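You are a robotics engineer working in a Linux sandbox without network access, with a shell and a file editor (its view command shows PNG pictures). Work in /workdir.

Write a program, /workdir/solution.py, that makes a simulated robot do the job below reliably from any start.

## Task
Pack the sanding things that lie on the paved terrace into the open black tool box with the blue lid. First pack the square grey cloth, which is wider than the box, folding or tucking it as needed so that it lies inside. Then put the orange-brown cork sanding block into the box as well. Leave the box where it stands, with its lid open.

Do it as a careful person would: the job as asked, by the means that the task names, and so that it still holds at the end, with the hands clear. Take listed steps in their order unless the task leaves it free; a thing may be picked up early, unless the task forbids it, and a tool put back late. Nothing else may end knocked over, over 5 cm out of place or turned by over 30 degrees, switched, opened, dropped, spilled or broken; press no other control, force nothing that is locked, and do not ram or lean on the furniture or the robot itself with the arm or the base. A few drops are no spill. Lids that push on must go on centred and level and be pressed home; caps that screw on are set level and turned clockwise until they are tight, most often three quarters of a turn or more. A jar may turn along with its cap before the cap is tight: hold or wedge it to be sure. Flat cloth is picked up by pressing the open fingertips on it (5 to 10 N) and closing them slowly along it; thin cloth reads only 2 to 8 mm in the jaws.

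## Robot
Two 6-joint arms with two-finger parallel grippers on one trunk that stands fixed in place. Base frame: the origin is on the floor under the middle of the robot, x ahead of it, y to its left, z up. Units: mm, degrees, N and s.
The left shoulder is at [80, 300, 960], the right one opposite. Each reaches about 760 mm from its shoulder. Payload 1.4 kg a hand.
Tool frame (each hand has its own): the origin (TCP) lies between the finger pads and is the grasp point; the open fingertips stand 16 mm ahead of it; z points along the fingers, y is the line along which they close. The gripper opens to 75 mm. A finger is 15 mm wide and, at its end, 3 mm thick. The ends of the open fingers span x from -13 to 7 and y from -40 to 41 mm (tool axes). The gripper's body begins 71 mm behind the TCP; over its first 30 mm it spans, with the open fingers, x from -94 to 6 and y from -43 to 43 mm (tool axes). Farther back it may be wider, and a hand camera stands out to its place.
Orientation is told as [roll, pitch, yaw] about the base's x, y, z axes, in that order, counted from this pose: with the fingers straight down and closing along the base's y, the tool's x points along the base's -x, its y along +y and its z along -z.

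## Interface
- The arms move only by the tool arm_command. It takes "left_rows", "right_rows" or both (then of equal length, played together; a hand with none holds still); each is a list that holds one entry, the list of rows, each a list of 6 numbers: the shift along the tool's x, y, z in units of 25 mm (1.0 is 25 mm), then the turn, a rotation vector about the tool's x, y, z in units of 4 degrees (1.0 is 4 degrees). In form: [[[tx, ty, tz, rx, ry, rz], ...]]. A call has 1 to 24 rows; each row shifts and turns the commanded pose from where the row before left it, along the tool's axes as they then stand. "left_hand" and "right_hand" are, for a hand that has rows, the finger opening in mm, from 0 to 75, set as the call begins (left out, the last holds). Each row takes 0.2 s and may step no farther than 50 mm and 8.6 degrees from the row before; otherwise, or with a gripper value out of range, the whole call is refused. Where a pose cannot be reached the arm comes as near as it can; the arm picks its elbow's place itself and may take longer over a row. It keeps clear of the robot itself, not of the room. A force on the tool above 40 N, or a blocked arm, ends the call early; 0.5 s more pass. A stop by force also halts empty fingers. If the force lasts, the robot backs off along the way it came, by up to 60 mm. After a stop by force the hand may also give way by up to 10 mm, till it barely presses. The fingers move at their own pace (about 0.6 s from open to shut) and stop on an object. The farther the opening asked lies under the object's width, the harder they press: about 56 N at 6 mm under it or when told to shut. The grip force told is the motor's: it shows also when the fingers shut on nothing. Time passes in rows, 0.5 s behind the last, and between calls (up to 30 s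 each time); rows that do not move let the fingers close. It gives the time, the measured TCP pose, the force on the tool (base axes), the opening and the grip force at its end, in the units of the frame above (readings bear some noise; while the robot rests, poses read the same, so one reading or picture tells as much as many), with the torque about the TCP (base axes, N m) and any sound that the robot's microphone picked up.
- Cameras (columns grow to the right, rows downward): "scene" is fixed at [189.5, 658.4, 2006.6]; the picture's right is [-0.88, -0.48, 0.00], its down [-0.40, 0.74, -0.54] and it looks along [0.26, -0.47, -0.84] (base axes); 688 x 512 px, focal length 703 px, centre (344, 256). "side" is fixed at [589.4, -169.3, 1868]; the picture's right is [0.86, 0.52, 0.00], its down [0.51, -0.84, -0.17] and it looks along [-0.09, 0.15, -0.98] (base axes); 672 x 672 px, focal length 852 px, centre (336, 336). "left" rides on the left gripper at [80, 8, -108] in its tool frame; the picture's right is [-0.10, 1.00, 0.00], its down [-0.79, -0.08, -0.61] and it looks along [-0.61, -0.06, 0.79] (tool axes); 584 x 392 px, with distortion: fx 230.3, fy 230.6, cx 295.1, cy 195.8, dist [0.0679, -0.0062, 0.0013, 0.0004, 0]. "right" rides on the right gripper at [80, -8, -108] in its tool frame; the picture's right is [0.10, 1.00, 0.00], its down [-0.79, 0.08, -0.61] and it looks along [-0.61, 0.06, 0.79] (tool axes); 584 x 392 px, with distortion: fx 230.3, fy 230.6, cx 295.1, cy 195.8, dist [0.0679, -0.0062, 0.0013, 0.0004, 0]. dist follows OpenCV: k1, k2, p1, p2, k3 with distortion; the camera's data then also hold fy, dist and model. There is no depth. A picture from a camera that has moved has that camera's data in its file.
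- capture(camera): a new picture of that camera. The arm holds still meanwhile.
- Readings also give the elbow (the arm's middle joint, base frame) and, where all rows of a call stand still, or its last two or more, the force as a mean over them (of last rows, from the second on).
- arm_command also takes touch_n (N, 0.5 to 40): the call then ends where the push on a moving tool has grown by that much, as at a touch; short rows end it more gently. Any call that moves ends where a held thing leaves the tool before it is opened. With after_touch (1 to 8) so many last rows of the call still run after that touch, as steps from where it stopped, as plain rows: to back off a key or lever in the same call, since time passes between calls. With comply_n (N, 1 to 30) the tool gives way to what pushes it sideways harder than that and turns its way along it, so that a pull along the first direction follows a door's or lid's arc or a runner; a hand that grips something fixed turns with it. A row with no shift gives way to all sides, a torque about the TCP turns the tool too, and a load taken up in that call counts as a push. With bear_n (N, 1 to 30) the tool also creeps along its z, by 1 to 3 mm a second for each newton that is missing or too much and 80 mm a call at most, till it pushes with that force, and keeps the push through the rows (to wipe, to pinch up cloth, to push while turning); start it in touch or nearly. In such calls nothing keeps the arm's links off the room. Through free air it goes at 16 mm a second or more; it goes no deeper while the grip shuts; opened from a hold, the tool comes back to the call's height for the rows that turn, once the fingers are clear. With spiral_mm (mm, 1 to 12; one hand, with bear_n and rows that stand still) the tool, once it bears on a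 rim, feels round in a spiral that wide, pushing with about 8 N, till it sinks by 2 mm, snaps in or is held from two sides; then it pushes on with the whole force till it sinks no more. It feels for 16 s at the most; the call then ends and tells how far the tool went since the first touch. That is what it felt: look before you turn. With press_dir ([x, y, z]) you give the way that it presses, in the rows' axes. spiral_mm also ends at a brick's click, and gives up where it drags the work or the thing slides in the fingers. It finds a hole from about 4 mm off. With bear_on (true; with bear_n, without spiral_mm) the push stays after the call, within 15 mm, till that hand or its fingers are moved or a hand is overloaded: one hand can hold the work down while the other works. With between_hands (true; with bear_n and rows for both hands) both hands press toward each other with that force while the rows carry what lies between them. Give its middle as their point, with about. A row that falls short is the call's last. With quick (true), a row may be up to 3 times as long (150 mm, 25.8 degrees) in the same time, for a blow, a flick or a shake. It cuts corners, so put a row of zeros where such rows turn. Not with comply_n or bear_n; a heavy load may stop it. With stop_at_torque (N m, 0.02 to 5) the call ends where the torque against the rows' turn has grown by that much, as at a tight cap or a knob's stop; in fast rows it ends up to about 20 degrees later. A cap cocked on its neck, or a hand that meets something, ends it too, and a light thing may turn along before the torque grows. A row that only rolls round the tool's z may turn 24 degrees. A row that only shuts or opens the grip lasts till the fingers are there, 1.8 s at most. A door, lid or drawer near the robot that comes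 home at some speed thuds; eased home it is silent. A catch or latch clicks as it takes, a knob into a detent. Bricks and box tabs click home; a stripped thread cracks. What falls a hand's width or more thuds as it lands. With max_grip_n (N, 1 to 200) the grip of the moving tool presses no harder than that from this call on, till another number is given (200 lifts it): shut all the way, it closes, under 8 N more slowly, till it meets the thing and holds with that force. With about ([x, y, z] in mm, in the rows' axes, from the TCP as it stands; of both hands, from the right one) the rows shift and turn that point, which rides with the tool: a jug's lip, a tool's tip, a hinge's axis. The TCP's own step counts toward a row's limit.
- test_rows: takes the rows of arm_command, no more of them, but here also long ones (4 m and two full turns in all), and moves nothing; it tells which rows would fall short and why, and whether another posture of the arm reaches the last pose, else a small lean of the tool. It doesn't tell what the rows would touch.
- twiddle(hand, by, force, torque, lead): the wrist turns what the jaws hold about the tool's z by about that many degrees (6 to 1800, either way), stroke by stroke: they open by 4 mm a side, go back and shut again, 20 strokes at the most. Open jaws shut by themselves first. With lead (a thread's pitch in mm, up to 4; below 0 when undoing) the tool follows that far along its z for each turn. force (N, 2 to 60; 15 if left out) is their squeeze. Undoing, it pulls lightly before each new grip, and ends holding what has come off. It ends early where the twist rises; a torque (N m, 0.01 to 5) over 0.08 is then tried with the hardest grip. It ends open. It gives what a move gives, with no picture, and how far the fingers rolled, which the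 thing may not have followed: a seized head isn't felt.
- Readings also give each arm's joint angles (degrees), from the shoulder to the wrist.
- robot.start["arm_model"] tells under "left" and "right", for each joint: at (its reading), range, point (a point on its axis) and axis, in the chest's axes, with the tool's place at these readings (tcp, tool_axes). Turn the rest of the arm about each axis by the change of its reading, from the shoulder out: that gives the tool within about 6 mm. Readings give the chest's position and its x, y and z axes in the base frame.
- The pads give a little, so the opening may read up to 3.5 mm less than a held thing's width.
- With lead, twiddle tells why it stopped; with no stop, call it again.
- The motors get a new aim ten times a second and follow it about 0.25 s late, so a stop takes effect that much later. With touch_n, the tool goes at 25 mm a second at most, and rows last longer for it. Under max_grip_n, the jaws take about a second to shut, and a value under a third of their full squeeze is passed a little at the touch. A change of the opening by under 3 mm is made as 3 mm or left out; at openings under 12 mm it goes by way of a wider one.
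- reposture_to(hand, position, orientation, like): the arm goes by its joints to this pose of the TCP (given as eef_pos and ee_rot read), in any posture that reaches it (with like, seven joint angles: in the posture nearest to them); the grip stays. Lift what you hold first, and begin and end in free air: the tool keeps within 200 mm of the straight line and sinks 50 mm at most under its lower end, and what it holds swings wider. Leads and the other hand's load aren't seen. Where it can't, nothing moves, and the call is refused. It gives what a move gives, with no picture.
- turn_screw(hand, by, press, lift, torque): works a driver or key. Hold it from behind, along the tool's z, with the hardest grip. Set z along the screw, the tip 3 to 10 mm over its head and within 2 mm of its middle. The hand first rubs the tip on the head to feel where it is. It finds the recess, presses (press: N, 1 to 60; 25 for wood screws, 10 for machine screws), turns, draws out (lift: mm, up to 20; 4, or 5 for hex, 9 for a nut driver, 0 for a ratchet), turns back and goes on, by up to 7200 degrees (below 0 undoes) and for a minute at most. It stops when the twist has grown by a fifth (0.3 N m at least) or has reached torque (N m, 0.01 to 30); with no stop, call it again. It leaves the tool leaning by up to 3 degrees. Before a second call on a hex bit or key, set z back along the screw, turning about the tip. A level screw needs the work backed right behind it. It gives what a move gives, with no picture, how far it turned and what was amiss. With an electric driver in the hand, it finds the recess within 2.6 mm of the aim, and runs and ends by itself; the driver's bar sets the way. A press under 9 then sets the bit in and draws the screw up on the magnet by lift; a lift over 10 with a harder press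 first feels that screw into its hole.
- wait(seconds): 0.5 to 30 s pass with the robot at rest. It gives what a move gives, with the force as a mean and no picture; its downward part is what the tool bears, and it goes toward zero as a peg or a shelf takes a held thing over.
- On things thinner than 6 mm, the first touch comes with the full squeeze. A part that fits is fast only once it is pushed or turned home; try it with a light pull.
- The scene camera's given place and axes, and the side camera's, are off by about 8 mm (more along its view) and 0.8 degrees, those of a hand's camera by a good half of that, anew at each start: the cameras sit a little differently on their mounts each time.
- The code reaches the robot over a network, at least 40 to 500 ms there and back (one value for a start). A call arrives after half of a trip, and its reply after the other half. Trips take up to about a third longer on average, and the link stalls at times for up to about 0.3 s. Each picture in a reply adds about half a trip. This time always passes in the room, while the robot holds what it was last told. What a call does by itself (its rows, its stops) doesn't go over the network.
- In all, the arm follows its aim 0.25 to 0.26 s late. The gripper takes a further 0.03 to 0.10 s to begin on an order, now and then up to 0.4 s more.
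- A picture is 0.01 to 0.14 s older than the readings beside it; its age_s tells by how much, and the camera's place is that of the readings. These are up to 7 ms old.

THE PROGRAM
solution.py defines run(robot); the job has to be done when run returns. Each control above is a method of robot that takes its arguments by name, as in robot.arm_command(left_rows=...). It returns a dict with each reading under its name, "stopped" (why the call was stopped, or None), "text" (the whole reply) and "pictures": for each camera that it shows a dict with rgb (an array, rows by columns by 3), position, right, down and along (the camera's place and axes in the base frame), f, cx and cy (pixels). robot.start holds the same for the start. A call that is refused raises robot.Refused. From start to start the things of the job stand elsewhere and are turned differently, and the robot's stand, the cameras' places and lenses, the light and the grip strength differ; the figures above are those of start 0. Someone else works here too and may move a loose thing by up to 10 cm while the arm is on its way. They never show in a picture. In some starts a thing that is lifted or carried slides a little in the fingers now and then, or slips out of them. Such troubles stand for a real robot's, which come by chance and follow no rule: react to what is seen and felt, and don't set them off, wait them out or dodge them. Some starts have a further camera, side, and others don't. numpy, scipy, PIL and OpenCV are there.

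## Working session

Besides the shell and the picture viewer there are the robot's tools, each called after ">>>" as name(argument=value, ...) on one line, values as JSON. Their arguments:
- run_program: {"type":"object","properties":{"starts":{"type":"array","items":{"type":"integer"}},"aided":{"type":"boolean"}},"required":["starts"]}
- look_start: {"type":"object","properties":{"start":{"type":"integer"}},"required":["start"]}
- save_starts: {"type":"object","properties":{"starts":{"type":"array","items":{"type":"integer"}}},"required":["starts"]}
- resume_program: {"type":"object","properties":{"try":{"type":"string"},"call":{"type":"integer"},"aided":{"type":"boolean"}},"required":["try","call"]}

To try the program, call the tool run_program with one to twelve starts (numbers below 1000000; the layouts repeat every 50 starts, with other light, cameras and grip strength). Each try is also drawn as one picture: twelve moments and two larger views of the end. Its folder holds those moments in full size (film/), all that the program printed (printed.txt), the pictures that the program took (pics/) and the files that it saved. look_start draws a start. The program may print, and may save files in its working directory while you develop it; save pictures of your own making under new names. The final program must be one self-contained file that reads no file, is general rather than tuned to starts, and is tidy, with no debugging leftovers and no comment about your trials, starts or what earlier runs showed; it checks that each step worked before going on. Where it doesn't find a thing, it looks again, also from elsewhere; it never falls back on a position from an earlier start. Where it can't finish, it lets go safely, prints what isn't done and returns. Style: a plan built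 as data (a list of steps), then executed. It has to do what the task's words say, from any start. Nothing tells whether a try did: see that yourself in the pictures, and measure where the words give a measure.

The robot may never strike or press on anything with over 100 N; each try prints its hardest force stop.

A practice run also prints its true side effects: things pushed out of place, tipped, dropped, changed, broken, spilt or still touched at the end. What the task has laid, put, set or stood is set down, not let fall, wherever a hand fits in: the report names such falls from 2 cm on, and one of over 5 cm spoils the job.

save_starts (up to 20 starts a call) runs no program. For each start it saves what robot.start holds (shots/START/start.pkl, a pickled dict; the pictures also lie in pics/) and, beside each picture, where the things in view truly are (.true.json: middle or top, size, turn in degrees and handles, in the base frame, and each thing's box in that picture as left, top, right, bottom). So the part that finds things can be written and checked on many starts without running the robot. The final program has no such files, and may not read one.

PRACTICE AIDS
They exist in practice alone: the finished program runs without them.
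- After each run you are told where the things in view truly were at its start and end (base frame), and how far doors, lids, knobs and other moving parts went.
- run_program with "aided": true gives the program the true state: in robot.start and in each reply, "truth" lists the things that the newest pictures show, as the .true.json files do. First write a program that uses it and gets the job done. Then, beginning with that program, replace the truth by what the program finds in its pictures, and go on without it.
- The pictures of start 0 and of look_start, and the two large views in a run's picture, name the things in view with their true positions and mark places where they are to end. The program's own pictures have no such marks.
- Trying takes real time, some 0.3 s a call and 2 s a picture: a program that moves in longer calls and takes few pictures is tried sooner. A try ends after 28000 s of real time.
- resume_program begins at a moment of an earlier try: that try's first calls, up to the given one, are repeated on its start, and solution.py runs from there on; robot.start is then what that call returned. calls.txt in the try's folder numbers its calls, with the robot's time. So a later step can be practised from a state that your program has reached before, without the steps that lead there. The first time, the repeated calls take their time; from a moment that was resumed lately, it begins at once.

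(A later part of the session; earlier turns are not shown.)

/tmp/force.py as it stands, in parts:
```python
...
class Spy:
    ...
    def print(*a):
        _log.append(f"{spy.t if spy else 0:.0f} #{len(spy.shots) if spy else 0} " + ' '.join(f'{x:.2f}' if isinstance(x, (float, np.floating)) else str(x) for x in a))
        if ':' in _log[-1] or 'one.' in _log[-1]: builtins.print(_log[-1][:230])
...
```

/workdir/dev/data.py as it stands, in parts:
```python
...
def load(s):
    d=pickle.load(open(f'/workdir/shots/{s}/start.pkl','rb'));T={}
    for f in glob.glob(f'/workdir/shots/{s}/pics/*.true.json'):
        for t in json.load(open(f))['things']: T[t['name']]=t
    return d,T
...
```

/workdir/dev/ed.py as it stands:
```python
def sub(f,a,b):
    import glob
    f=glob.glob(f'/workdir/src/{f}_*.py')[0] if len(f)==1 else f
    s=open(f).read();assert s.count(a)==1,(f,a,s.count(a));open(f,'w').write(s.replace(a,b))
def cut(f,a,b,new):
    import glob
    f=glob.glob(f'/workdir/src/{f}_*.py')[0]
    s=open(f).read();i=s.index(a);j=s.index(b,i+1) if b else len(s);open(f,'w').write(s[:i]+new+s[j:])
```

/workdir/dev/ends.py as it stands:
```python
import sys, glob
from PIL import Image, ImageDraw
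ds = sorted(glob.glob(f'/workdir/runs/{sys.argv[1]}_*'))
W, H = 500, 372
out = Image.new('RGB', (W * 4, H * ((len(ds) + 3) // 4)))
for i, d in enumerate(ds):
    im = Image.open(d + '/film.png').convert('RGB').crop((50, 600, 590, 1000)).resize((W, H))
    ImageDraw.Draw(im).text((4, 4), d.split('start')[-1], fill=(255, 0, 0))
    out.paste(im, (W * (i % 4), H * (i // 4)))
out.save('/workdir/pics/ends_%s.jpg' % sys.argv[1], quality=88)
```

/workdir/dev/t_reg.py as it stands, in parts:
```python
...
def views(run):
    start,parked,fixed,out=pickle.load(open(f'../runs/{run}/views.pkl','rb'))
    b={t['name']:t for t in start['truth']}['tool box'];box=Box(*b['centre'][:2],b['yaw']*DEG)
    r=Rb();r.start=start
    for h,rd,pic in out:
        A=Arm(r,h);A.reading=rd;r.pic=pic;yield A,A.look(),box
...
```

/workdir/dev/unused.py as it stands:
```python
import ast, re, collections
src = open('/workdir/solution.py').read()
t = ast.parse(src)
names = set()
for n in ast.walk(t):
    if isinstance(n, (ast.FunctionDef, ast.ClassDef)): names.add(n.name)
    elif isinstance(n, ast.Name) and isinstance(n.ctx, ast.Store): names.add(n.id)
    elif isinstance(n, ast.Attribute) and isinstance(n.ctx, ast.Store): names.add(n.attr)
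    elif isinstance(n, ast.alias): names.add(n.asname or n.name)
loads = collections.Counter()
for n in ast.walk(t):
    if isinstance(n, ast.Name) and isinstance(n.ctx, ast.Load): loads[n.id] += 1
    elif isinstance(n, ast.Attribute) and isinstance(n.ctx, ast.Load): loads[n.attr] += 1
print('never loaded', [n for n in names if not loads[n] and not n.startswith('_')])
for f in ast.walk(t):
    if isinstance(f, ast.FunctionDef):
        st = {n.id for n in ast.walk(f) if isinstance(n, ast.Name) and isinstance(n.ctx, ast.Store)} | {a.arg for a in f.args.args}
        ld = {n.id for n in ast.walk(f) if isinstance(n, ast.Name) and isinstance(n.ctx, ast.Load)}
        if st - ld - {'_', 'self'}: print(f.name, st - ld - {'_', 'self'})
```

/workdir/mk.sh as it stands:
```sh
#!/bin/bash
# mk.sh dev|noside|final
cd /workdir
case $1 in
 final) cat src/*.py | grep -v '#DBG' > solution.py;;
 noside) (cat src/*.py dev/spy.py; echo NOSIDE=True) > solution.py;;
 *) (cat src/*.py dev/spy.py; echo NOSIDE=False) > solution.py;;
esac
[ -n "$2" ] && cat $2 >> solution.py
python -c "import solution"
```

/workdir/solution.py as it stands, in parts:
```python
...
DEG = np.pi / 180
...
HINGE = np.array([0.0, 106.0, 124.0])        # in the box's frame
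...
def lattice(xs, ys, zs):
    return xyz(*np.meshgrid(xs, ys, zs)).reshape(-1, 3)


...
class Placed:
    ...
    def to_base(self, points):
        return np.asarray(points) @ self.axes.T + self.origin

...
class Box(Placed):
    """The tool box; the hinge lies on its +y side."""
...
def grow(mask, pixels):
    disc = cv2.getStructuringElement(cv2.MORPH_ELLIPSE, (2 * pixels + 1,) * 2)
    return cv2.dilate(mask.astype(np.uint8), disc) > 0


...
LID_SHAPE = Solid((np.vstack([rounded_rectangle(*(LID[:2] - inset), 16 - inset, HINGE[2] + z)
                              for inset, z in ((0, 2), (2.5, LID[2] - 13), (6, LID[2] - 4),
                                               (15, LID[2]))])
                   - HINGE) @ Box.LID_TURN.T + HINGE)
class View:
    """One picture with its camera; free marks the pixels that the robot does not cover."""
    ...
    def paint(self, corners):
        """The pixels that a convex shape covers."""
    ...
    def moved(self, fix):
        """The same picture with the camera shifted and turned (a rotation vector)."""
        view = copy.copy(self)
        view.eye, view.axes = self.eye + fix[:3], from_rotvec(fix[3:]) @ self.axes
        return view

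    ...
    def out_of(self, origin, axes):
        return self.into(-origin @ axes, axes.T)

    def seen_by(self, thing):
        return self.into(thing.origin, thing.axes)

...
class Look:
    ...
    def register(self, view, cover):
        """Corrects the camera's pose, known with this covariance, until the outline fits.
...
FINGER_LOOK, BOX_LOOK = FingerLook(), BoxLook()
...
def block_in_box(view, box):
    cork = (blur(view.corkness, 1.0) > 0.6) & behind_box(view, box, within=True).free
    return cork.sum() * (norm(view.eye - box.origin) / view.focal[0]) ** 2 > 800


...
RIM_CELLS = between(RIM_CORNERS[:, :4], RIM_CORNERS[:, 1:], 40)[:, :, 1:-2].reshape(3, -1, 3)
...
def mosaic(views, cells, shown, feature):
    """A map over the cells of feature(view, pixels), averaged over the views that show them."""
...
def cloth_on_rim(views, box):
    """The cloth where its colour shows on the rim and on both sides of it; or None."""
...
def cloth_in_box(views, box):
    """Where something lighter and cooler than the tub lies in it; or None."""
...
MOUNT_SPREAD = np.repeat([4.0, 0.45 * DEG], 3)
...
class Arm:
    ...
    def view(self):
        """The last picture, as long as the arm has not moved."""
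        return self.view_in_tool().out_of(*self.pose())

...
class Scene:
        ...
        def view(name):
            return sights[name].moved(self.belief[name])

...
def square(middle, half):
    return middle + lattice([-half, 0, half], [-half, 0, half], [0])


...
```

View /workdir/pics/r234.jpg

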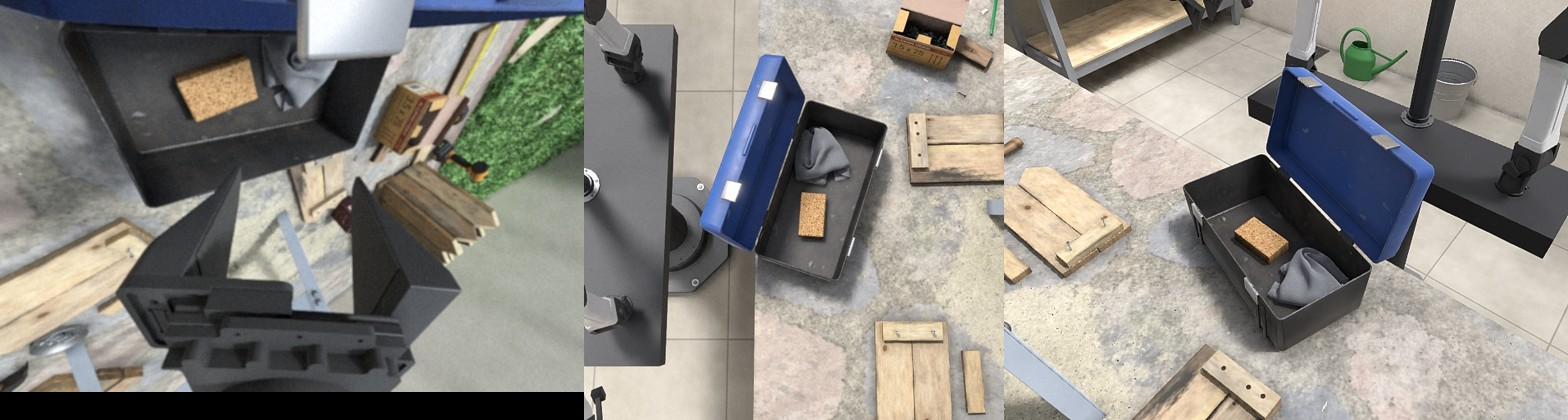

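```bash
cd /workdir && cp solution.py dev/before_latch.py && python - <<'E'
import sys; sys.path.insert(0, 'dev')
from ed import sub
sub('c', '''                   - HINGE) @ Box.LID_TURN.T + HINGE)

''', '''                   - HINGE) @ Box.LID_TURN.T + HINGE)
LATCHES = [lattice(xs, [-218, -206], [-27, 25]) @ Box.LID_TURN.T + HINGE
           for xs in ([-148, -92], [92, 148])]

''')
sub('d', '''def behind_box(view, box, within=False):
''', '''def beside_lid(view, box):
    """The free pixels that neither the lid nor its grey latches cover."""
    own = view.seen_by(box)
    return view.free & ~np.any([own.paint(part) for part in (LID_SHAPE.corners, *LATCHES)], 0)


def behind_box(view, box, within=False):
''')
sub('d', "    view.free = view.free & shown & ~own.paint(LID_SHAPE.corners)\n", "    view.free = beside_lid(view, box) & shown\n")
sub('e', '''
    def beside_lid(view):
        return view.free & ~view.seen_by(box).paint(LID_SHAPE.corners)

    cells = box.to_base(RIM_CELLS)
    draped = mosaic(views, cells, beside_lid,
''', '''    cells = box.to_base(RIM_CELLS)
    draped = mosaic(views, cells, lambda view: beside_lid(view, box),
''')
E
./mk.sh final; cat > dev/t_latch.py <<'E'
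import sys, json; sys.path[:0] = ['/workdir', '/workdir/dev']
from solution import *
import before_latch as old
from PIL import Image
box = Box(545, -20, 71.6 * DEG); views = []; out = []
for n, spread in (('114_right', [12] * 3 + [4 * DEG] * 3), ('116_side', 2 * MOUNT_SPREAD), ('117_scene', 2 * MOUNT_SPREAD)):
    p = json.load(open(f'/workdir/runs/029_start234/pics/{n}.json')); p['rgb'] = np.array(Image.open(f'/workdir/runs/029_start234/pics/{n}.png').convert('RGB'))
    v = View(p)
    if 'right' in n: v.free[165:, 150:470] = False; v.free[230:] = False
    fix = BOX_LOOK.register(v.seen_by(box), np.diag(np.square(spread)))
    v = v.seen_by(box).moved(fix[0]).out_of(box.origin, box.axes); views.append(v)
    m = beside_lid(v, box); im = p['rgb'].copy(); im[grow(m, 1) & ~m] = [255, 0, 0]; out.append(im)
print('old', old.cloth_on_rim(views, box), 'new', cloth_on_rim(views, box), cloth_in_box(views, box), [block_in_box(v, box) for v in views])
Image.fromarray(np.hstack([out[0][:330, :480], out[1][70:400, 150:400], out[2][50:380, 280:560]])).save('/workdir/pics/latch.jpg', quality=90)
E
python dev/t_latch.py
```

```text
old Cloth(origin=array([494.58927704, 142.09925666, 940.        ]), leeway=1, across=array([-0.94887601,  0.31564904,  0.        ])) new None [555.05447556  86.2586821  835.        ] [np.True_, np.True_, np.True_]
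```

View /workdir/pics/latch.jpg

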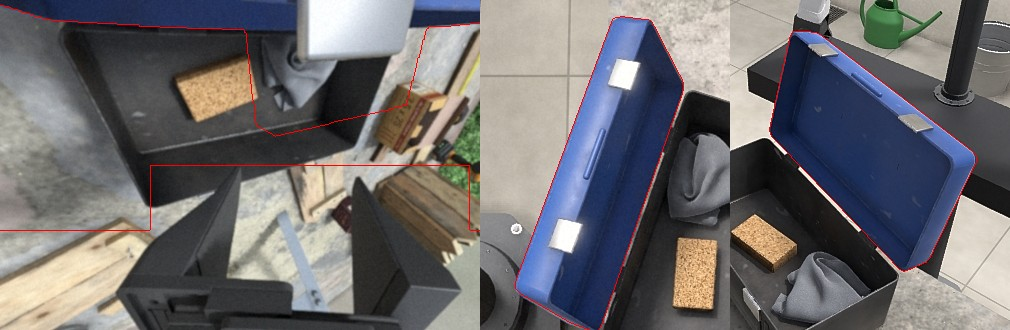

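```bash
cd /workdir && python - <<'E'
import sys; sys.path.insert(0, 'dev')
from ed import sub
sub('c', "[-218, -206], [-27, 25])", "[-217, -208], [-13, 25])")
sub('c', "([-148, -92], [92, 148])", "([-145, -97], [97, 145])")
E
./mk.sh final; python dev/t_latch.py; mv pics/latch.jpg pics/latch2.jpg; ./mk.sh
```

```text
old Cloth(origin=array([494.58927704, 142.09925666, 940.        ]), leeway=1, across=array([-0.94887601,  0.31564904,  0.        ])) new None [549.99637537  83.7257742  835.        ] [np.True_, np.True_, np.True_]
```

View /workdir/pics/latch2.jpg

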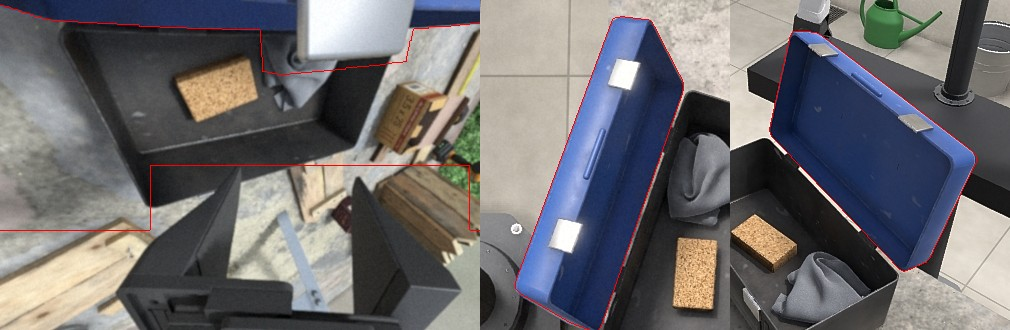

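>>> run_program(starts=[226,234], aided=true)

```text
start 226: the program ran to its end; ended at 225 s after 87 calls; force stops 0; side effects: none; picture: runs/032_start226/film.png
truly, at the start (base frame, mm): rag middle [609.0, 389.0, 803.0], its own corners [[747.0, 524.0, 803.0], [483.0, 528.0, 804.0], [476.0, 261.0, 803.0], [740.0, 258.0, 804.0]], 100% lying open; tool box middle [604.0, -111.0, 861.0], turned 0.0 degrees; sanding block middle [506.0, -346.0, 815.0], turned -180.0 degrees; tool box lid middle [604.0, 64.0, 1017.0], turned to 105.0 degrees (shut 0.0, open 105.0); started screw middle [770.0, -353.0, 845.0], turned -90.0 degrees; brown screw box left flap middle [798.0, 414.0, 910.0], turned to 6.0 degrees (shut 0.0, open 110.0); short batten middle [813.0, -353.0, 827.0], turned 0.0 degrees; pointed picket middle [769.0, -516.0, 809.0], turned -90.0 degrees
truly, at the end (base frame, mm): rag middle [591.0, -94.0, 828.0], its own corners [[577.0, -124.0, 806.0], [655.0, -19.0, 808.0], [527.0, -28.0, 813.0], [571.0, -91.0, 807.0]], 27% lying open; tool box middle [604.0, -111.0, 861.0], turned 0.0 degrees; sanding block middle [698.0, -105.0, 823.0], turned -174.0 degrees
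truly, parts that move: tool box lid turns from 0 (shut) to 105 (open) degrees: 105 at the start, 105 to 105 on the way, 105 at the end; brown screw box left flap turns from 0 (shut) to 110 (open) degrees: 6 at the start, 6 to 6 on the way, 6 at the end; brown screw box lock tab turns from -89 (shut) to 110 (open) degrees: 22 at the start, 22 to 22 on the way, 22 at the end; brown screw box lid turns from 0 (shut) to 170 (open) degrees: 177.2 at the start, 177.2 to 177.2 on the way, 177.2 at the end; brown screw box right flap turns from 0 (shut) to 110 (open) degrees: 14 at the start, 14 to 14 on the way, 14 at the end; tape hook slides from 0 (shut) to 56 (open) mm: 56 at the start, 56 to 56 on the way, 56 at the end; outer tape length slides from 0 (shut) to 56 (open) mm: 56 at the start, 56 to 56 on the way, 56 at the end
223 #30 Done: the cloth and the sanding block lie in the tool box.

start 234: the program ran to its end; ended at 260 s after 103 calls; force stops 0; side effects: none; picture: runs/032_start234/film.png
truly, at the start (base frame, mm): rag middle [559.0, 389.0, 803.0], its own corners [[697.0, 524.0, 803.0], [433.0, 528.0, 804.0], [426.0, 261.0, 803.0], [690.0, 258.0, 804.0]], 100% lying open; tool box middle [545.0, -20.0, 861.0], turned 71.0 degrees; sanding block middle [475.0, -375.0, 815.0], turned -129.0 degrees; tool box lid middle [379.0, 35.0, 1017.0], turned to 105.0 degrees (shut 0.0, open 105.0); brown screw box left flap middle [748.0, 414.0, 910.0], turned to 6.0 degrees (shut 0.0, open 110.0); short batten middle [763.0, -353.0, 827.0], turned 0.0 degrees; pointed picket middle [719.0, -516.0, 809.0], turned -90.0 degrees; brown screw box lock tab middle [803.0, 363.0, 912.0], turned to 22.0 degrees (shut -89.0, open 110.0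); started screw middle [808.0, -353.0, 845.0], turned -90.0 degrees; brown screw box middle [813.0, 392.0, 854.0], turned -18.0 degrees; wood chip middle [827.0, 303.0, 801.0], turned -40.0 degrees
truly, at the end (base frame, mm): rag middle [532.0, 83.0, 832.0], its own corners [[566.0, -20.0, 809.0], [560.0, 41.0, 807.0], [561.0, 107.0, 810.0], [506.0, 111.0, 810.0]], 23% lying open; tool box middle [545.0, -20.0, 861.0], turned 71.0 degrees; sanding block middle [527.0, -59.0, 823.0], turned -95.0 degrees
truly, parts that move: tool box lid turns from 0 (shut) to 105 (open) degrees: 105 at the start, 105 to 105 on the way, 105 at the end; brown screw box left flap turns from 0 (shut) to 110 (open) degrees: 6 at the start, 6 to 6 on the way, 6 at the end; brown screw box lock tab turns from -89 (shut) to 110 (open) degrees: 22 at the start, 22 to 22 on the way, 22 at the end; brown screw box lid turns from 0 (shut) to 170 (open) degrees: 177.2 at the start, 177.2 to 177.2 on the way, 177.2 at the end; brown screw box right flap turns from 0 (shut) to 110 (open) degrees: 14 at the start, 14 to 14 on the way, 14 at the end; tape hook slides from 0 (shut) to 56 (open) mm: 56 at the start, 56 to 56 on the way, 56 at the end
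174 #21 Could not grip the block: the sanding block has been moved
260 #36 Done: the cloth and the sanding block lie in the tool box.
```

```bash
cd /workdir && grep -c "miss" runs/032_start226/log.txt; ./mk.sh final && awk 'length > 100' solution.py; python dev/unused.py; grep -c "DBG\|dbg" solution.py; cp solution.py dev/final_v2.py; rm -rf src_bak5; cp -r src src_bak5
```

```text
1
never loaded ['run']
first_guess {'cover', 'view'}
0
```

>>> run_program(starts=[236,237,238,239,240,241,242,243,244,245,247,248], aided=false)

```text
start 236: the program ran to its end; ended at 262 s after 104 calls; force stops 0; side effects: none; picture: runs/033_start236/film.png
truly, at the start (base frame, mm): rag middle [559.0, 389.0, 803.0], its own corners [[697.0, 524.0, 803.0], [433.0, 528.0, 804.0], [426.0, 261.0, 803.0], [690.0, 258.0, 804.0]], 100% lying open; tool box middle [570.0, 20.0, 861.0], turned -90.0 degrees; sanding block middle [565.0, -245.0, 815.0], turned -172.0 degrees; brown screw box left flap middle [748.0, 414.0, 910.0], turned to 6.0 degrees (shut 0.0, open 110.0); short batten middle [763.0, -353.0, 827.0], turned 0.0 degrees; pointed picket middle [719.0, -516.0, 809.0], turned -90.0 degrees; brown screw box lock tab middle [803.0, 363.0, 912.0], turned to 22.0 degrees (shut -89.0, open 110.0); brown screw box middle [813.0, 392.0, 854.0], turned -18.0 degrees; wood chip middle [827.0, 303.0, 801.0], turned -40.0 degrees
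truly, at the end (base frame, mm): rag middle [570.0, 118.0, 827.0], its own corners [[662.0, 32.0, 813.0], [602.0, 151.0, 812.0], [511.0, 160.0, 808.0], [517.0, 75.0, 809.0]], 36% lying open; tool box middle [570.0, 20.0, 861.0], turned -90.0 degrees; sanding block middle [585.0, -41.0, 819.0], turned 87.0 degrees
truly, parts that move: brown screw box left flap turns from 0 (shut) to 110 (open) degrees: 6 at the start, 6 to 6 on the way, 6 at the end; brown screw box lock tab turns from -89 (shut) to 110 (open) degrees: 22 at the start, 22 to 22 on the way, 22 at the end; tool box lid turns from 0 (shut) to 105 (open) degrees: 105 at the start, 105 to 105 on the way, 105 at the end; brown screw box lid turns from 0 (shut) to 170 (open) degrees: 177.2 at the start, 177.2 to 177.2 on the way, 177.2 at the end; brown screw box right flap turns from 0 (shut) to 110 (open) degrees: 14 at the start, 14 to 14 on the way, 14 at the end; tape hook slides from 0 (shut) to 56 (open) mm: 56 at the start, 56 to 56 on the way, 56 at the end; outer tape length slides from 0 (shut) to 56 (open) mm: 56 at the start, 56 to 56 on the way, 56 at the end; middle tape length slides from 0 (shut) to 56 (open) mm: 56 at the start, 56 to 56 on the way, 56 at the end
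Done: the cloth and the sanding block lie in the tool box.

start 237: the program ran to its end; ended at 260 s after 106 calls; force stops 0; side effects: none; picture: runs/033_start237/film.png
truly, at the start (base frame, mm): rag middle [609.0, 339.0, 803.0], its own corners [[747.0, 474.0, 803.0], [483.0, 478.0, 804.0], [476.0, 211.0, 803.0], [740.0, 208.0, 804.0]], 100% lying open; tool box middle [514.0, -20.0, 861.0], turned 88.0 degrees; sanding block middle [475.0, -301.0, 815.0], turned -158.0 degrees; tool box lid middle [339.0, -14.0, 1017.0], turned to 105.0 degrees (shut 0.0, open 105.0); started screw middle [770.0, -403.0, 845.0], turned -90.0 degrees; short batten middle [813.0, -403.0, 827.0], turned 0.0 degrees
truly, at the end (base frame, mm): rag middle [524.0, 75.0, 838.0], its own corners [[586.0, 46.0, 813.0], [572.0, 34.0, 808.0], [506.0, 114.0, 808.0], [465.0, 106.0, 813.0]], 23% lying open; tool box middle [514.0, -20.0, 861.0], turned 88.0 degrees; sanding block middle [539.0, -135.0, 819.0], turned -92.0 degrees
truly, parts that move: tool box lid turns from 0 (shut) to 105 (open) degrees: 105 at the start, 105 to 105 on the way, 105 at the end; brown screw box left flap turns from 0 (shut) to 110 (open) degrees: 6 at the start, 6 to 6 on the way, 6 at the end; brown screw box lock tab turns from -89 (shut) to 110 (open) degrees: 22 at the start, 22 to 22 on the way, 22 at the end; brown screw box lid turns from 0 (shut) to 170 (open) degrees: 177.2 at the start, 177.2 to 177.2 on the way, 177.2 at the end; brown screw box right flap turns from 0 (shut) to 110 (open) degrees: 14 at the start, 14 to 14 on the way, 14 at the end; tape hook slides from 0 (shut) to 56 (open) mm: 56 at the start, 56 to 56 on the way, 56 at the end
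Done: the cloth and the sanding block lie in the tool box.

start 238: the program ran to its end; ended at 228 s after 99 calls; force stops 0; side effects: none; picture: runs/033_start238/film.png
truly, at the start (base frame, mm): rag middle [559.0, 339.0, 803.0], its own corners [[697.0, 474.0, 803.0], [433.0, 478.0, 804.0], [426.0, 211.0, 803.0], [690.0, 208.0, 804.0]], 100% lying open; tool box middle [570.0, -30.0, 861.0], turned -90.0 degrees; sanding block middle [541.0, -347.0, 815.0], turned -59.0 degrees; started screw middle [720.0, -403.0, 845.0], turned -90.0 degrees; brown screw box left flap middle [748.0, 364.0, 910.0], turned to 6.0 degrees (shut 0.0, open 110.0); short batten middle [763.0, -403.0, 827.0], turned 0.0 degrees; brown screw box lock tab middle [803.0, 313.0, 912.0], turned to 22.0 degrees (shut -89.0, open 110.0); pointed picket middle [719.0, -566.0, 809.0], turned -90.0 degrees; brown screw box middle [813.0, 342.0, 854.0], turned -18.0 degrees; started screw middle [808.0, -403.0, 845.0], turned -90.0 degrees; wood chip middle [827.0, 253.0, 801.0], turned -40.0 degrees
truly, at the end (base frame, mm): rag middle [568.0, 67.0, 834.0], its own corners [[607.0, -2.0, 807.0], [573.0, 123.0, 806.0], [514.0, 79.0, 814.0], [532.0, 68.0, 807.0]], 22% lying open; tool box middle [570.0, -30.0, 861.0], turned -90.0 degrees; sanding block middle [571.0, -90.0, 819.0], turned -90.0 degrees
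truly, parts that move: brown screw box left flap turns from 0 (shut) to 110 (open) degrees: 6 at the start, 6 to 6 on the way, 6 at the end; brown screw box lock tab turns from -89 (shut) to 110 (open) degrees: 22 at the start, 22 to 22 on the way, 22 at the end; tool box lid turns from 0 (shut) to 105 (open) degrees: 105 at the start, 105 to 105 on the way, 105 at the end; brown screw box lid turns from 0 (shut) to 170 (open) degrees: 177.2 at the start, 177.2 to 177.2 on the way, 177.2 at the end; brown screw box right flap turns from 0 (shut) to 110 (open) degrees: 14 at the start, 14 to 14 on the way, 14 at the end; tape hook slides from 0 (shut) to 56 (open) mm: 56 at the start, 56 to 56 on the way, 56 at the end; outer tape length slides from 0 (shut) to 56 (open) mm: 56 at the start, 56 to 56 on the way, 56 at the end; middle tape length slides from 0 (shut) to 56 (open) mm: 56 at the start, 56 to 56 on the way, 56 at the end
Could not grip the block: the sanding block has been moved
Done: the cloth and the sanding block lie in the tool box.

start 239: the program ran to its end; ended at 225 s after 88 calls; force stops 0; side effects: none; picture: runs/033_start239/film.png
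truly, at the start (base frame, mm): rag middle [559.0, 389.0, 803.0], its own corners [[697.0, 524.0, 803.0], [433.0, 528.0, 804.0], [426.0, 261.0, 803.0], [690.0, 258.0, 804.0]], 100% lying open; tool box middle [563.0, 16.0, 861.0], turned -97.0 degrees; sanding block middle [493.0, -325.0, 815.0], turned -168.0 degrees; started screw middle [720.0, -353.0, 845.0], turned -90.0 degrees; wood chip middle [728.0, 254.0, 801.0], turned 10.0 degrees; brown screw box left flap middle [748.0, 414.0, 910.0], turned to 6.0 degrees (shut 0.0, open 110.0); short batten middle [763.0, -353.0, 827.0], turned 0.0 degrees; pointed picket middle [719.0, -516.0, 809.0], turned -90.0 degrees; brown screw box lock tab middle [803.0, 363.0, 912.0], turned to 22.0 degrees (shut -89.0, open 110.0); brown screw box middle [813.0, 392.0, 854.0], turned -18.0 degrees
truly, at the end (base frame, mm): rag middle [566.0, 107.0, 825.0], its own corners [[643.0, 2.0, 807.0], [620.0, 165.0, 807.0], [482.0, 113.0, 808.0], [517.0, 104.0, 806.0]], 34% lying open; tool box middle [563.0, 16.0, 861.0], turned -96.0 degrees; sanding block middle [559.0, -38.0, 822.0], turned 89.0 degrees
truly, parts that move: brown screw box left flap turns from 0 (shut) to 110 (open) degrees: 6 at the start, 6 to 6 on the way, 6 at the end; brown screw box lock tab turns from -89 (shut) to 110 (open) degrees: 22 at the start, 22 to 22 on the way, 22 at the end; tool box lid turns from 0 (shut) to 105 (open) degrees: 105 at the start, 105 to 105 on the way, 105 at the end; brown screw box lid turns from 0 (shut) to 170 (open) degrees: 177.2 at the start, 177.2 to 177.2 on the way, 177.2 at the end; brown screw box right flap turns from 0 (shut) to 110 (open) degrees: 14 at the start, 14 to 14 on the way, 14 at the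 end; tape hook slides from 0 (shut) to 56 (open) mm: 56 at the start, 56 to 56 on the way, 56 at the end; outer tape length slides from 0 (shut) to 56 (open) mm: 56 at the start, 56 to 56 on the way, 56 at the end; middle tape length slides from 0 (shut) to 56 (open) mm: 56 at the start, 56 to 56 on the way, 56 at the end
Done: the cloth and the sanding block lie in the tool box.

start 240: the program ran to its end; ended at 248 s after 101 calls; force stops 0; side effects: none; picture: runs/033_start240/film.png
truly, at the start (base frame, mm): rag middle [559.0, 339.0, 803.0], its own corners [[697.0, 474.0, 803.0], [433.0, 478.0, 804.0], [426.0, 211.0, 803.0], [690.0, 208.0, 804.0]], 100% lying open; tool box middle [569.0, -19.0, 861.0], turned -83.0 degrees; sanding block middle [431.0, -324.0, 815.0], turned 50.0 degrees; started screw middle [720.0, -403.0, 845.0], turned -90.0 degrees; brown screw box left flap middle [748.0, 364.0, 910.0], turned to 6.0 degrees (shut 0.0, open 110.0); wood chip middle [728.0, 204.0, 801.0], turned 10.0 degrees; short batten middle [763.0, -403.0, 827.0], turned 0.0 degrees; brown screw box lock tab middle [803.0, 313.0, 912.0], turned to 22.0 degrees (shut -89.0, open 110.0); pointed picket middle [719.0, -566.0, 809.0], turned -90.0 degrees; brown screw box middle [813.0, 342.0, 854.0], turned -18.0 degrees; started screw middle [808.0, -403.0, 845.0], turned -90.0 degrees; wood chip middle [827.0, 253.0, 801.0], turned -40.0 degrees
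truly, at the end (base frame, mm): rag middle [552.0, 86.0, 832.0], its own corners [[608.0, 6.0, 808.0], [580.0, 151.0, 806.0], [472.0, 62.0, 807.0], [534.0, 77.0, 806.0]], 24% lying open; tool box middle [569.0, -19.0, 861.0], turned -82.0 degrees; sanding block middle [584.0, -65.0, 819.0], turned 95.0 degrees
truly, parts that move: brown screw box left flap turns from 0 (shut) to 110 (open) degrees: 6 at the start, 6 to 6 on the way, 6 at the end; brown screw box lock tab turns from -89 (shut) to 110 (open) degrees: 22 at the start, 22 to 22 on the way, 22 at the end; tool box lid turns from 0 (shut) to 105 (open) degrees: 105 at the start, 105 to 105 on the way, 105 at the end; brown screw box lid turns from 0 (shut) to 170 (open) degrees: 177.2 at the start, 177.2 to 177.2 on the way, 177.2 at the end; brown screw box right flap turns from 0 (shut) to 110 (open) degrees: 14 at the start, 14 to 14 on the way, 14 at the end; tape hook slides from 0 (shut) to 56 (open) mm: 56 at the start, 56 to 56 on the way, 56 at the end; outer tape length slides from 0 (shut) to 56 (open) mm: 56 at the start, 56 to 56 on the way, 56 at the end
Could not grip the block: the sanding block has been moved
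Done: the cloth and the sanding block lie in the tool box.

start 241: the program ran to its end; ended at 229 s after 92 calls; force stops 0; side effects: none; picture: runs/033_start241/film.png
truly, at the start (base frame, mm): rag middle [559.0, 389.0, 803.0], its own corners [[697.0, 524.0, 803.0], [433.0, 528.0, 804.0], [426.0, 261.0, 803.0], [690.0, 258.0, 804.0]], 100% lying open; tool box middle [570.0, 20.0, 861.0], turned -90.0 degrees; sanding block middle [577.0, -368.0, 815.0], turned 145.0 degrees; started screw middle [720.0, -353.0, 845.0], turned -90.0 degrees; brown screw box left flap middle [748.0, 414.0, 910.0], turned to 6.0 degrees (shut 0.0, open 110.0); short batten middle [763.0, -353.0, 827.0], turned 0.0 degrees; pointed picket middle [719.0, -516.0, 809.0], turned -90.0 degrees; brown screw box lock tab middle [803.0, 363.0, 912.0], turned to 22.0 degrees (shut -89.0, open 110.0); started screw middle [808.0, -353.0, 845.0], turned -90.0 degrees; brown screw box middle [813.0, 392.0, 854.0], turned -18.0 degrees; wood chip middle [827.0, 303.0, 801.0], turned -40.0 degrees
truly, at the end (base frame, mm): rag middle [581.0, 115.0, 833.0], its own corners [[623.0, 41.0, 810.0], [570.0, 144.0, 806.0], [504.0, 145.0, 808.0], [550.0, 122.0, 808.0]], 27% lying open; tool box middle [570.0, 20.0, 861.0], turned -90.0 degrees; sanding block middle [588.0, -41.0, 819.0], turned 101.0 degrees
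truly, parts that move: brown screw box left flap turns from 0 (shut) to 110 (open) degrees: 6 at the start, 6 to 6 on the way, 6 at the end; brown screw box lock tab turns from -89 (shut) to 110 (open) degrees: 22 at the start, 22 to 22 on the way, 22 at the end; tool box lid turns from 0 (shut) to 105 (open) degrees: 105 at the start, 105 to 105 on the way, 105 at the end; brown screw box lid turns from 0 (shut) to 170 (open) degrees: 177.2 at the start, 177.2 to 177.2 on the way, 177.2 at the end; brown screw box right flap turns from 0 (shut) to 110 (open) degrees: 14 at the start, 14 to 14 on the way, 14 at the end; tape hook slides from 0 (shut) to 56 (open) mm: 56 at the start, 56 to 56 on the way, 56 at the end
Done: the cloth and the sanding block lie in the tool box.

start 242: the program ran to its end; ended at 231 s after 91 calls; force stops 0; side effects: none; picture: runs/033_start242/film.png
truly, at the start (base frame, mm): rag middle [609.0, 389.0, 803.0], its own corners [[747.0, 524.0, 803.0], [483.0, 528.0, 804.0], [476.0, 261.0, 803.0], [740.0, 258.0, 804.0]], 100% lying open; tool box middle [608.0, 25.0, 861.0], turned 73.0 degrees; sanding block middle [517.0, -295.0, 815.0], turned -46.0 degrees; tool box lid middle [441.0, 75.0, 1017.0], turned to 105.0 degrees (shut 0.0, open 105.0); started screw middle [770.0, -353.0, 845.0], turned -90.0 degrees; short batten middle [813.0, -353.0, 827.0], turned 0.0 degrees; pointed picket middle [769.0, -516.0, 809.0], turned -90.0 degrees
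truly, at the end (base frame, mm): rag middle [622.0, 143.0, 826.0], its own corners [[620.0, 99.0, 806.0], [668.0, 109.0, 807.0], [595.0, 164.0, 807.0], [559.0, 146.0, 815.0]], 24% lying open; tool box middle [608.0, 25.0, 861.0], turned 73.0 degrees; sanding block middle [607.0, -97.0, 819.0], turned 75.0 degrees
truly, parts that move: tool box lid turns from 0 (shut) to 105 (open) degrees: 105 at the start, 105 to 105 on the way, 105 at the end; brown screw box left flap turns from 0 (shut) to 110 (open) degrees: 6 at the start, 6 to 6 on the way, 6 at the end; brown screw box lock tab turns from -89 (shut) to 110 (open) degrees: 22 at the start, 22 to 22 on the way, 22 at the end; brown screw box lid turns from 0 (shut) to 170 (open) degrees: 177.2 at the start, 177.2 to 177.2 on the way, 177.2 at the end; brown screw box right flap turns from 0 (shut) to 110 (open) degrees: 14 at the start, 14 to 14 on the way, 14 at the end; tape hook slides from 0 (shut) to 56 (open) mm: 56 at the start, 56 to 56 on the way, 56 at the end
Done: the cloth and the sanding block lie in the tool box.

start 243: the program ran to its end; ended at 240 s after 97 calls; force stops 0; side effects: none; picture: runs/033_start243/film.png
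truly, at the start (base frame, mm): rag middle [559.0, 389.0, 803.0], its own corners [[697.0, 524.0, 803.0], [433.0, 528.0, 804.0], [426.0, 261.0, 803.0], [690.0, 258.0, 804.0]], 100% lying open; tool box middle [525.0, 21.0, 861.0], turned -79.0 degrees; sanding block middle [520.0, -385.0, 815.0], turned -22.0 degrees; brown screw box left flap middle [748.0, 414.0, 910.0], turned to 6.0 degrees (shut 0.0, open 110.0); short batten middle [763.0, -353.0, 827.0], turned 0.0 degrees; pointed picket middle [719.0, -516.0, 809.0], turned -90.0 degrees; tool box lid middle [696.0, 56.0, 1017.0], turned to 105.0 degrees (shut 0.0, open 105.0); brown screw box lock tab middle [803.0, 363.0, 912.0], turned to 22.0 degrees (shut -89.0, open 110.0); brown screw box middle [813.0, 392.0, 854.0], turned -18.0 degrees; wood chip middle [827.0, 303.0, 801.0], turned -40.0 degrees
truly, at the end (base frame, mm): rag middle [503.0, 115.0, 832.0], its own corners [[594.0, 54.0, 807.0], [485.0, 166.0, 811.0], [449.0, 152.0, 810.0], [483.0, 74.0, 807.0]], 26% lying open; tool box middle [525.0, 21.0, 861.0], turned -79.0 degrees; sanding block middle [541.0, -38.0, 819.0], turned -79.0 degrees
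truly, parts that move: brown screw box left flap turns from 0 (shut) to 110 (open) degrees: 6 at the start, 6 to 6 on the way, 6 at the end; tool box lid turns from 0 (shut) to 105 (open) degrees: 105 at the start, 105 to 105 on the way, 105 at the end; brown screw box lock tab turns from -89 (shut) to 110 (open) degrees: 22 at the start, 22 to 22 on the way, 22 at the end; brown screw box lid turns from 0 (shut) to 170 (open) degrees: 177.2 at the start, 177.2 to 177.2 on the way, 177.2 at the end; brown screw box right flap turns from 0 (shut) to 110 (open) degrees: 14 at the start, 14 to 14 on the way, 14 at the end; tape hook slides from 0 (shut) to 56 (open) mm: 56 at the start, 56 to 56 on the way, 56 at the end
Could not grip the block: the sanding block has been moved
Done: the cloth and the sanding block lie in the tool box.

start 244: the program ran to its end; ended at 213 s after 90 calls; force stops 0; side effects: none; picture: runs/033_start244/film.png
truly, at the start (base frame, mm): rag middle [609.0, 439.0, 803.0], its own corners [[747.0, 574.0, 803.0], [483.0, 578.0, 804.0], [476.0, 311.0, 803.0], [740.0, 308.0, 804.0]], 100% lying open; tool box middle [608.0, 53.0, 861.0], turned -81.0 degrees; sanding block middle [544.0, -286.0, 815.0], turned 75.0 degrees; started screw middle [770.0, -303.0, 845.0], turned -90.0 degrees; pointed picket middle [769.0, -466.0, 809.0], turned -90.0 degrees; short batten middle [813.0, -303.0, 827.0], turned 0.0 degrees; brown screw box left flap middle [798.0, 464.0, 910.0], turned to 6.0 degrees (shut 0.0, open 110.0)
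truly, at the end (base frame, mm): rag middle [593.0, 148.0, 829.0], its own corners [[678.0, 88.0, 808.0], [559.0, 184.0, 812.0], [532.0, 185.0, 808.0], [542.0, 137.0, 808.0]], 29% lying open; tool box middle [608.0, 53.0, 861.0], turned -81.0 degrees; sanding block middle [651.0, -4.0, 824.0], turned 96.0 degrees
truly, parts that move: brown screw box left flap turns from 0 (shut) to 110 (open) degrees: 6 at the start, 6 to 6 on the way, 6 at the end; tool box lid turns from 0 (shut) to 105 (open) degrees: 105 at the start, 105 to 105 on the way, 105 at the end; brown screw box lock tab turns from -89 (shut) to 110 (open) degrees: 22 at the start, 22 to 22 on the way, 22 at the end; brown screw box lid turns from 0 (shut) to 170 (open) degrees: 177.2 at the start, 177.2 to 177.2 on the way, 177.2 at the end; brown screw box right flap turns from 0 (shut) to 110 (open) degrees: 14 at the start, 14 to 14 on the way, 14 at the end; tape hook slides from 0 (shut) to 56 (open) mm: 56 at the start, 56 to 56 on the way, 56 at the end
Done: the cloth and the sanding block lie in the tool box.

start 245: the program ran to its end; ended at 201 s after 88 calls; force stops 0; side effects: none; picture: runs/033_start245/film.png
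truly, at the start (base frame, mm): rag middle [609.0, 439.0, 803.0], its own corners [[747.0, 574.0, 803.0], [483.0, 578.0, 804.0], [476.0, 311.0, 803.0], [740.0, 308.0, 804.0]], 100% lying open; tool box middle [586.0, -37.0, 861.0], turned 0.0 degrees; sanding block middle [527.0, -252.0, 815.0], turned 20.0 degrees; tool box lid middle [587.0, 138.0, 1017.0], turned to 105.0 degrees (shut 0.0, open 105.0); started screw middle [770.0, -303.0, 845.0], turned -90.0 degrees; pointed picket middle [769.0, -466.0, 809.0], turned -90.0 degrees; short batten middle [813.0, -303.0, 827.0], turned 0.0 degrees
truly, at the end (base frame, mm): rag middle [629.0, -56.0, 833.0], its own corners [[702.0, -21.0, 808.0], [647.0, -18.0, 807.0], [574.0, -71.0, 823.0], [613.0, -109.0, 808.0]], 26% lying open; tool box middle [586.0, -37.0, 861.0], turned 0.0 degrees; sanding block middle [478.0, -53.0, 819.0], turned 90.0 degrees
truly, parts that move: tool box lid turns from 0 (shut) to 105 (open) degrees: 105 at the start, 105 to 105 on the way, 105 at the end; brown screw box left flap turns from 0 (shut) to 110 (open) degrees: 6 at the start, 6 to 6 on the way, 6 at the end; brown screw box lock tab turns from -89 (shut) to 110 (open) degrees: 22 at the start, 22 to 22 on the way, 22 at the end; brown screw box lid turns from 0 (shut) to 170 (open) degrees: 177.2 at the start, 177.2 to 177.2 on the way, 177.2 at the end; brown screw box right flap turns from 0 (shut) to 110 (open) degrees: 14 at the start, 14 to 14 on the way, 14 at the end; tape hook slides from 0 (shut) to 56 (open) mm: 56 at the start, 56 to 56 on the way, 56 at the end
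Done: the cloth and the sanding block lie in the tool box.

start 247: the program ran to its end; ended at 234 s after 95 calls; force stops 0; side effects: sanding block was let fall 4 cm into its place; picture: runs/033_start247/film.png
truly, at the start (base frame, mm): rag middle [559.0, 389.0, 803.0], its own corners [[697.0, 524.0, 803.0], [433.0, 528.0, 804.0], [426.0, 261.0, 803.0], [690.0, 258.0, 804.0]], 100% lying open; tool box middle [558.0, 14.0, 861.0], turned 89.0 degrees; sanding block middle [490.0, -305.0, 815.0], turned -11.0 degrees; tool box lid middle [383.0, 16.0, 1017.0], turned to 105.0 degrees (shut 0.0, open 105.0); started screw middle [720.0, -353.0, 845.0], turned -90.0 degrees; wood chip middle [728.0, 254.0, 801.0], turned 10.0 degrees; brown screw box left flap middle [748.0, 414.0, 910.0], turned to 6.0 degrees (shut 0.0, open 110.0); short batten middle [763.0, -353.0, 827.0], turned 0.0 degrees; pointed picket middle [719.0, -516.0, 809.0], turned -90.0 degrees; brown screw box lock tab middle [803.0, 363.0, 912.0], turned to 22.0 degrees (shut -89.0, open 110.0); started screw middle [808.0, -353.0, 845.0], turned -90.0 degrees; brown screw box middle [813.0, 392.0, 854.0], turned -18.0 degrees; wood chip middle [827.0, 303.0, 801.0], turned -40.0 degrees
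truly, at the end (base frame, mm): rag middle [572.0, 94.0, 829.0], its own corners [[626.0, 78.0, 807.0], [590.0, 56.0, 807.0], [541.0, 127.0, 809.0], [508.0, 124.0, 830.0]], 23% lying open; tool box middle [558.0, 14.0, 861.0], turned 89.0 degrees; sanding block middle [588.0, -84.0, 819.0], turned 93.0 degrees
truly, parts that move: tool box lid turns from 0 (shut) to 105 (open) degrees: 105 at the start, 105 to 105 on the way, 105 at the end; brown screw box left flap turns from 0 (shut) to 110 (open) degrees: 6 at the start, 6 to 6 on the way, 6 at the end; brown screw box lock tab turns from -89 (shut) to 110 (open) degrees: 22 at the start, 22 to 22 on the way, 22 at the end; brown screw box lid turns from 0 (shut) to 170 (open) degrees: 177.2 at the start, 177.2 to 177.2 on the way, 177.2 at the end; brown screw box right flap turns from 0 (shut) to 110 (open) degrees: 14 at the start, 14 to 14 on the way, 14 at the end; tape hook slides from 0 (shut) to 56 (open) mm: 56 at the start, 56 to 56 on the way, 56 at the end
Done: the cloth and the sanding block lie in the tool box.

start 248: the program ran to its end; ended at 253 s after 103 calls; force stops 0; side effects: none; picture: runs/033_start248/film.png
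truly, at the start (base frame, mm): rag middle [609.0, 389.0, 803.0], its own corners [[747.0, 524.0, 803.0], [483.0, 528.0, 804.0], [476.0, 261.0, 803.0], [740.0, 258.0, 804.0]], 100% lying open; tool box middle [507.0, 8.0, 861.0], turned -90.0 degrees; sanding block middle [583.0, -312.0, 815.0], turned 11.0 degrees; started screw middle [770.0, -353.0, 845.0], turned -90.0 degrees; brown screw box left flap middle [798.0, 414.0, 910.0], turned to 6.0 degrees (shut 0.0, open 110.0); short batten middle [813.0, -353.0, 827.0], turned 0.0 degrees; tool box lid middle [682.0, 7.0, 1017.0], turned to 105.0 degrees (shut 0.0, open 105.0); pointed picket middle [769.0, -516.0, 809.0], turned -90.0 degrees
truly, at the end (base frame, mm): rag middle [500.0, 114.0, 827.0], its own corners [[560.0, 70.0, 807.0], [569.0, 193.0, 808.0], [434.0, 91.0, 806.0], [502.0, 59.0, 807.0]], 27% lying open; tool box middle [507.0, 8.0, 861.0], turned -90.0 degrees; sanding block middle [509.0, -44.0, 819.0], turned -89.0 degrees
truly, parts that move: brown screw box left flap turns from 0 (shut) to 110 (open) degrees: 6 at the start, 6 to 6 on the way, 6 at the end; tool box lid turns from 0 (shut) to 105 (open) degrees: 105 at the start, 105 to 105 on the way, 105 at the end; brown screw box lock tab turns from -89 (shut) to 110 (open) degrees: 22 at the start, 22 to 22 on the way, 22 at the end; brown screw box lid turns from 0 (shut) to 170 (open) degrees: 177.2 at the start, 177.2 to 177.2 on the way, 177.2 at the end; brown screw box right flap turns from 0 (shut) to 110 (open) degrees: 14 at the start, 14 to 14 on the way, 14 at the end; tape hook slides from 0 (shut) to 56 (open) mm: 56 at the start, 56 to 56 on the way, 56 at the end; outer tape length slides from 0 (shut) to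 56 (open) mm: 56 at the start, 56 to 56 on the way, 56 at the end; middle tape length slides from 0 (shut) to 56 (open) mm: 56 at the start, 56 to 56 on the way, 56 at the end
Could not grip the block: the sanding block is no longer where it was
Done: the cloth and the sanding block lie in the tool box.
```

```bash
cd /workdir && sed -i 's/W, H = 500, 372/W, H = 400, 296/' dev/ends.py && python dev/ends.py 033 && python - <<'E'
import glob
from PIL import Image
fs = sorted(glob.glob('/workdir/runs/033_start247/pics/*_right.png'))[-3:] + sorted(glob.glob('/workdir/runs/033_start247/film/*.png'))[-2:-1]
print([f.split('/')[-1] for f in fs])
out = Image.new('RGB', (1600, 280))
for i, f in enumerate(fs): out.paste(Image.open(f).convert('RGB').resize((400, 280)), (400 * i, 0))
out.save('/workdir/pics/r247.jpg', quality=88)
E
```

```text
['098_right.png', '102_right.png', '114_right.png', '10_217s.png']
```

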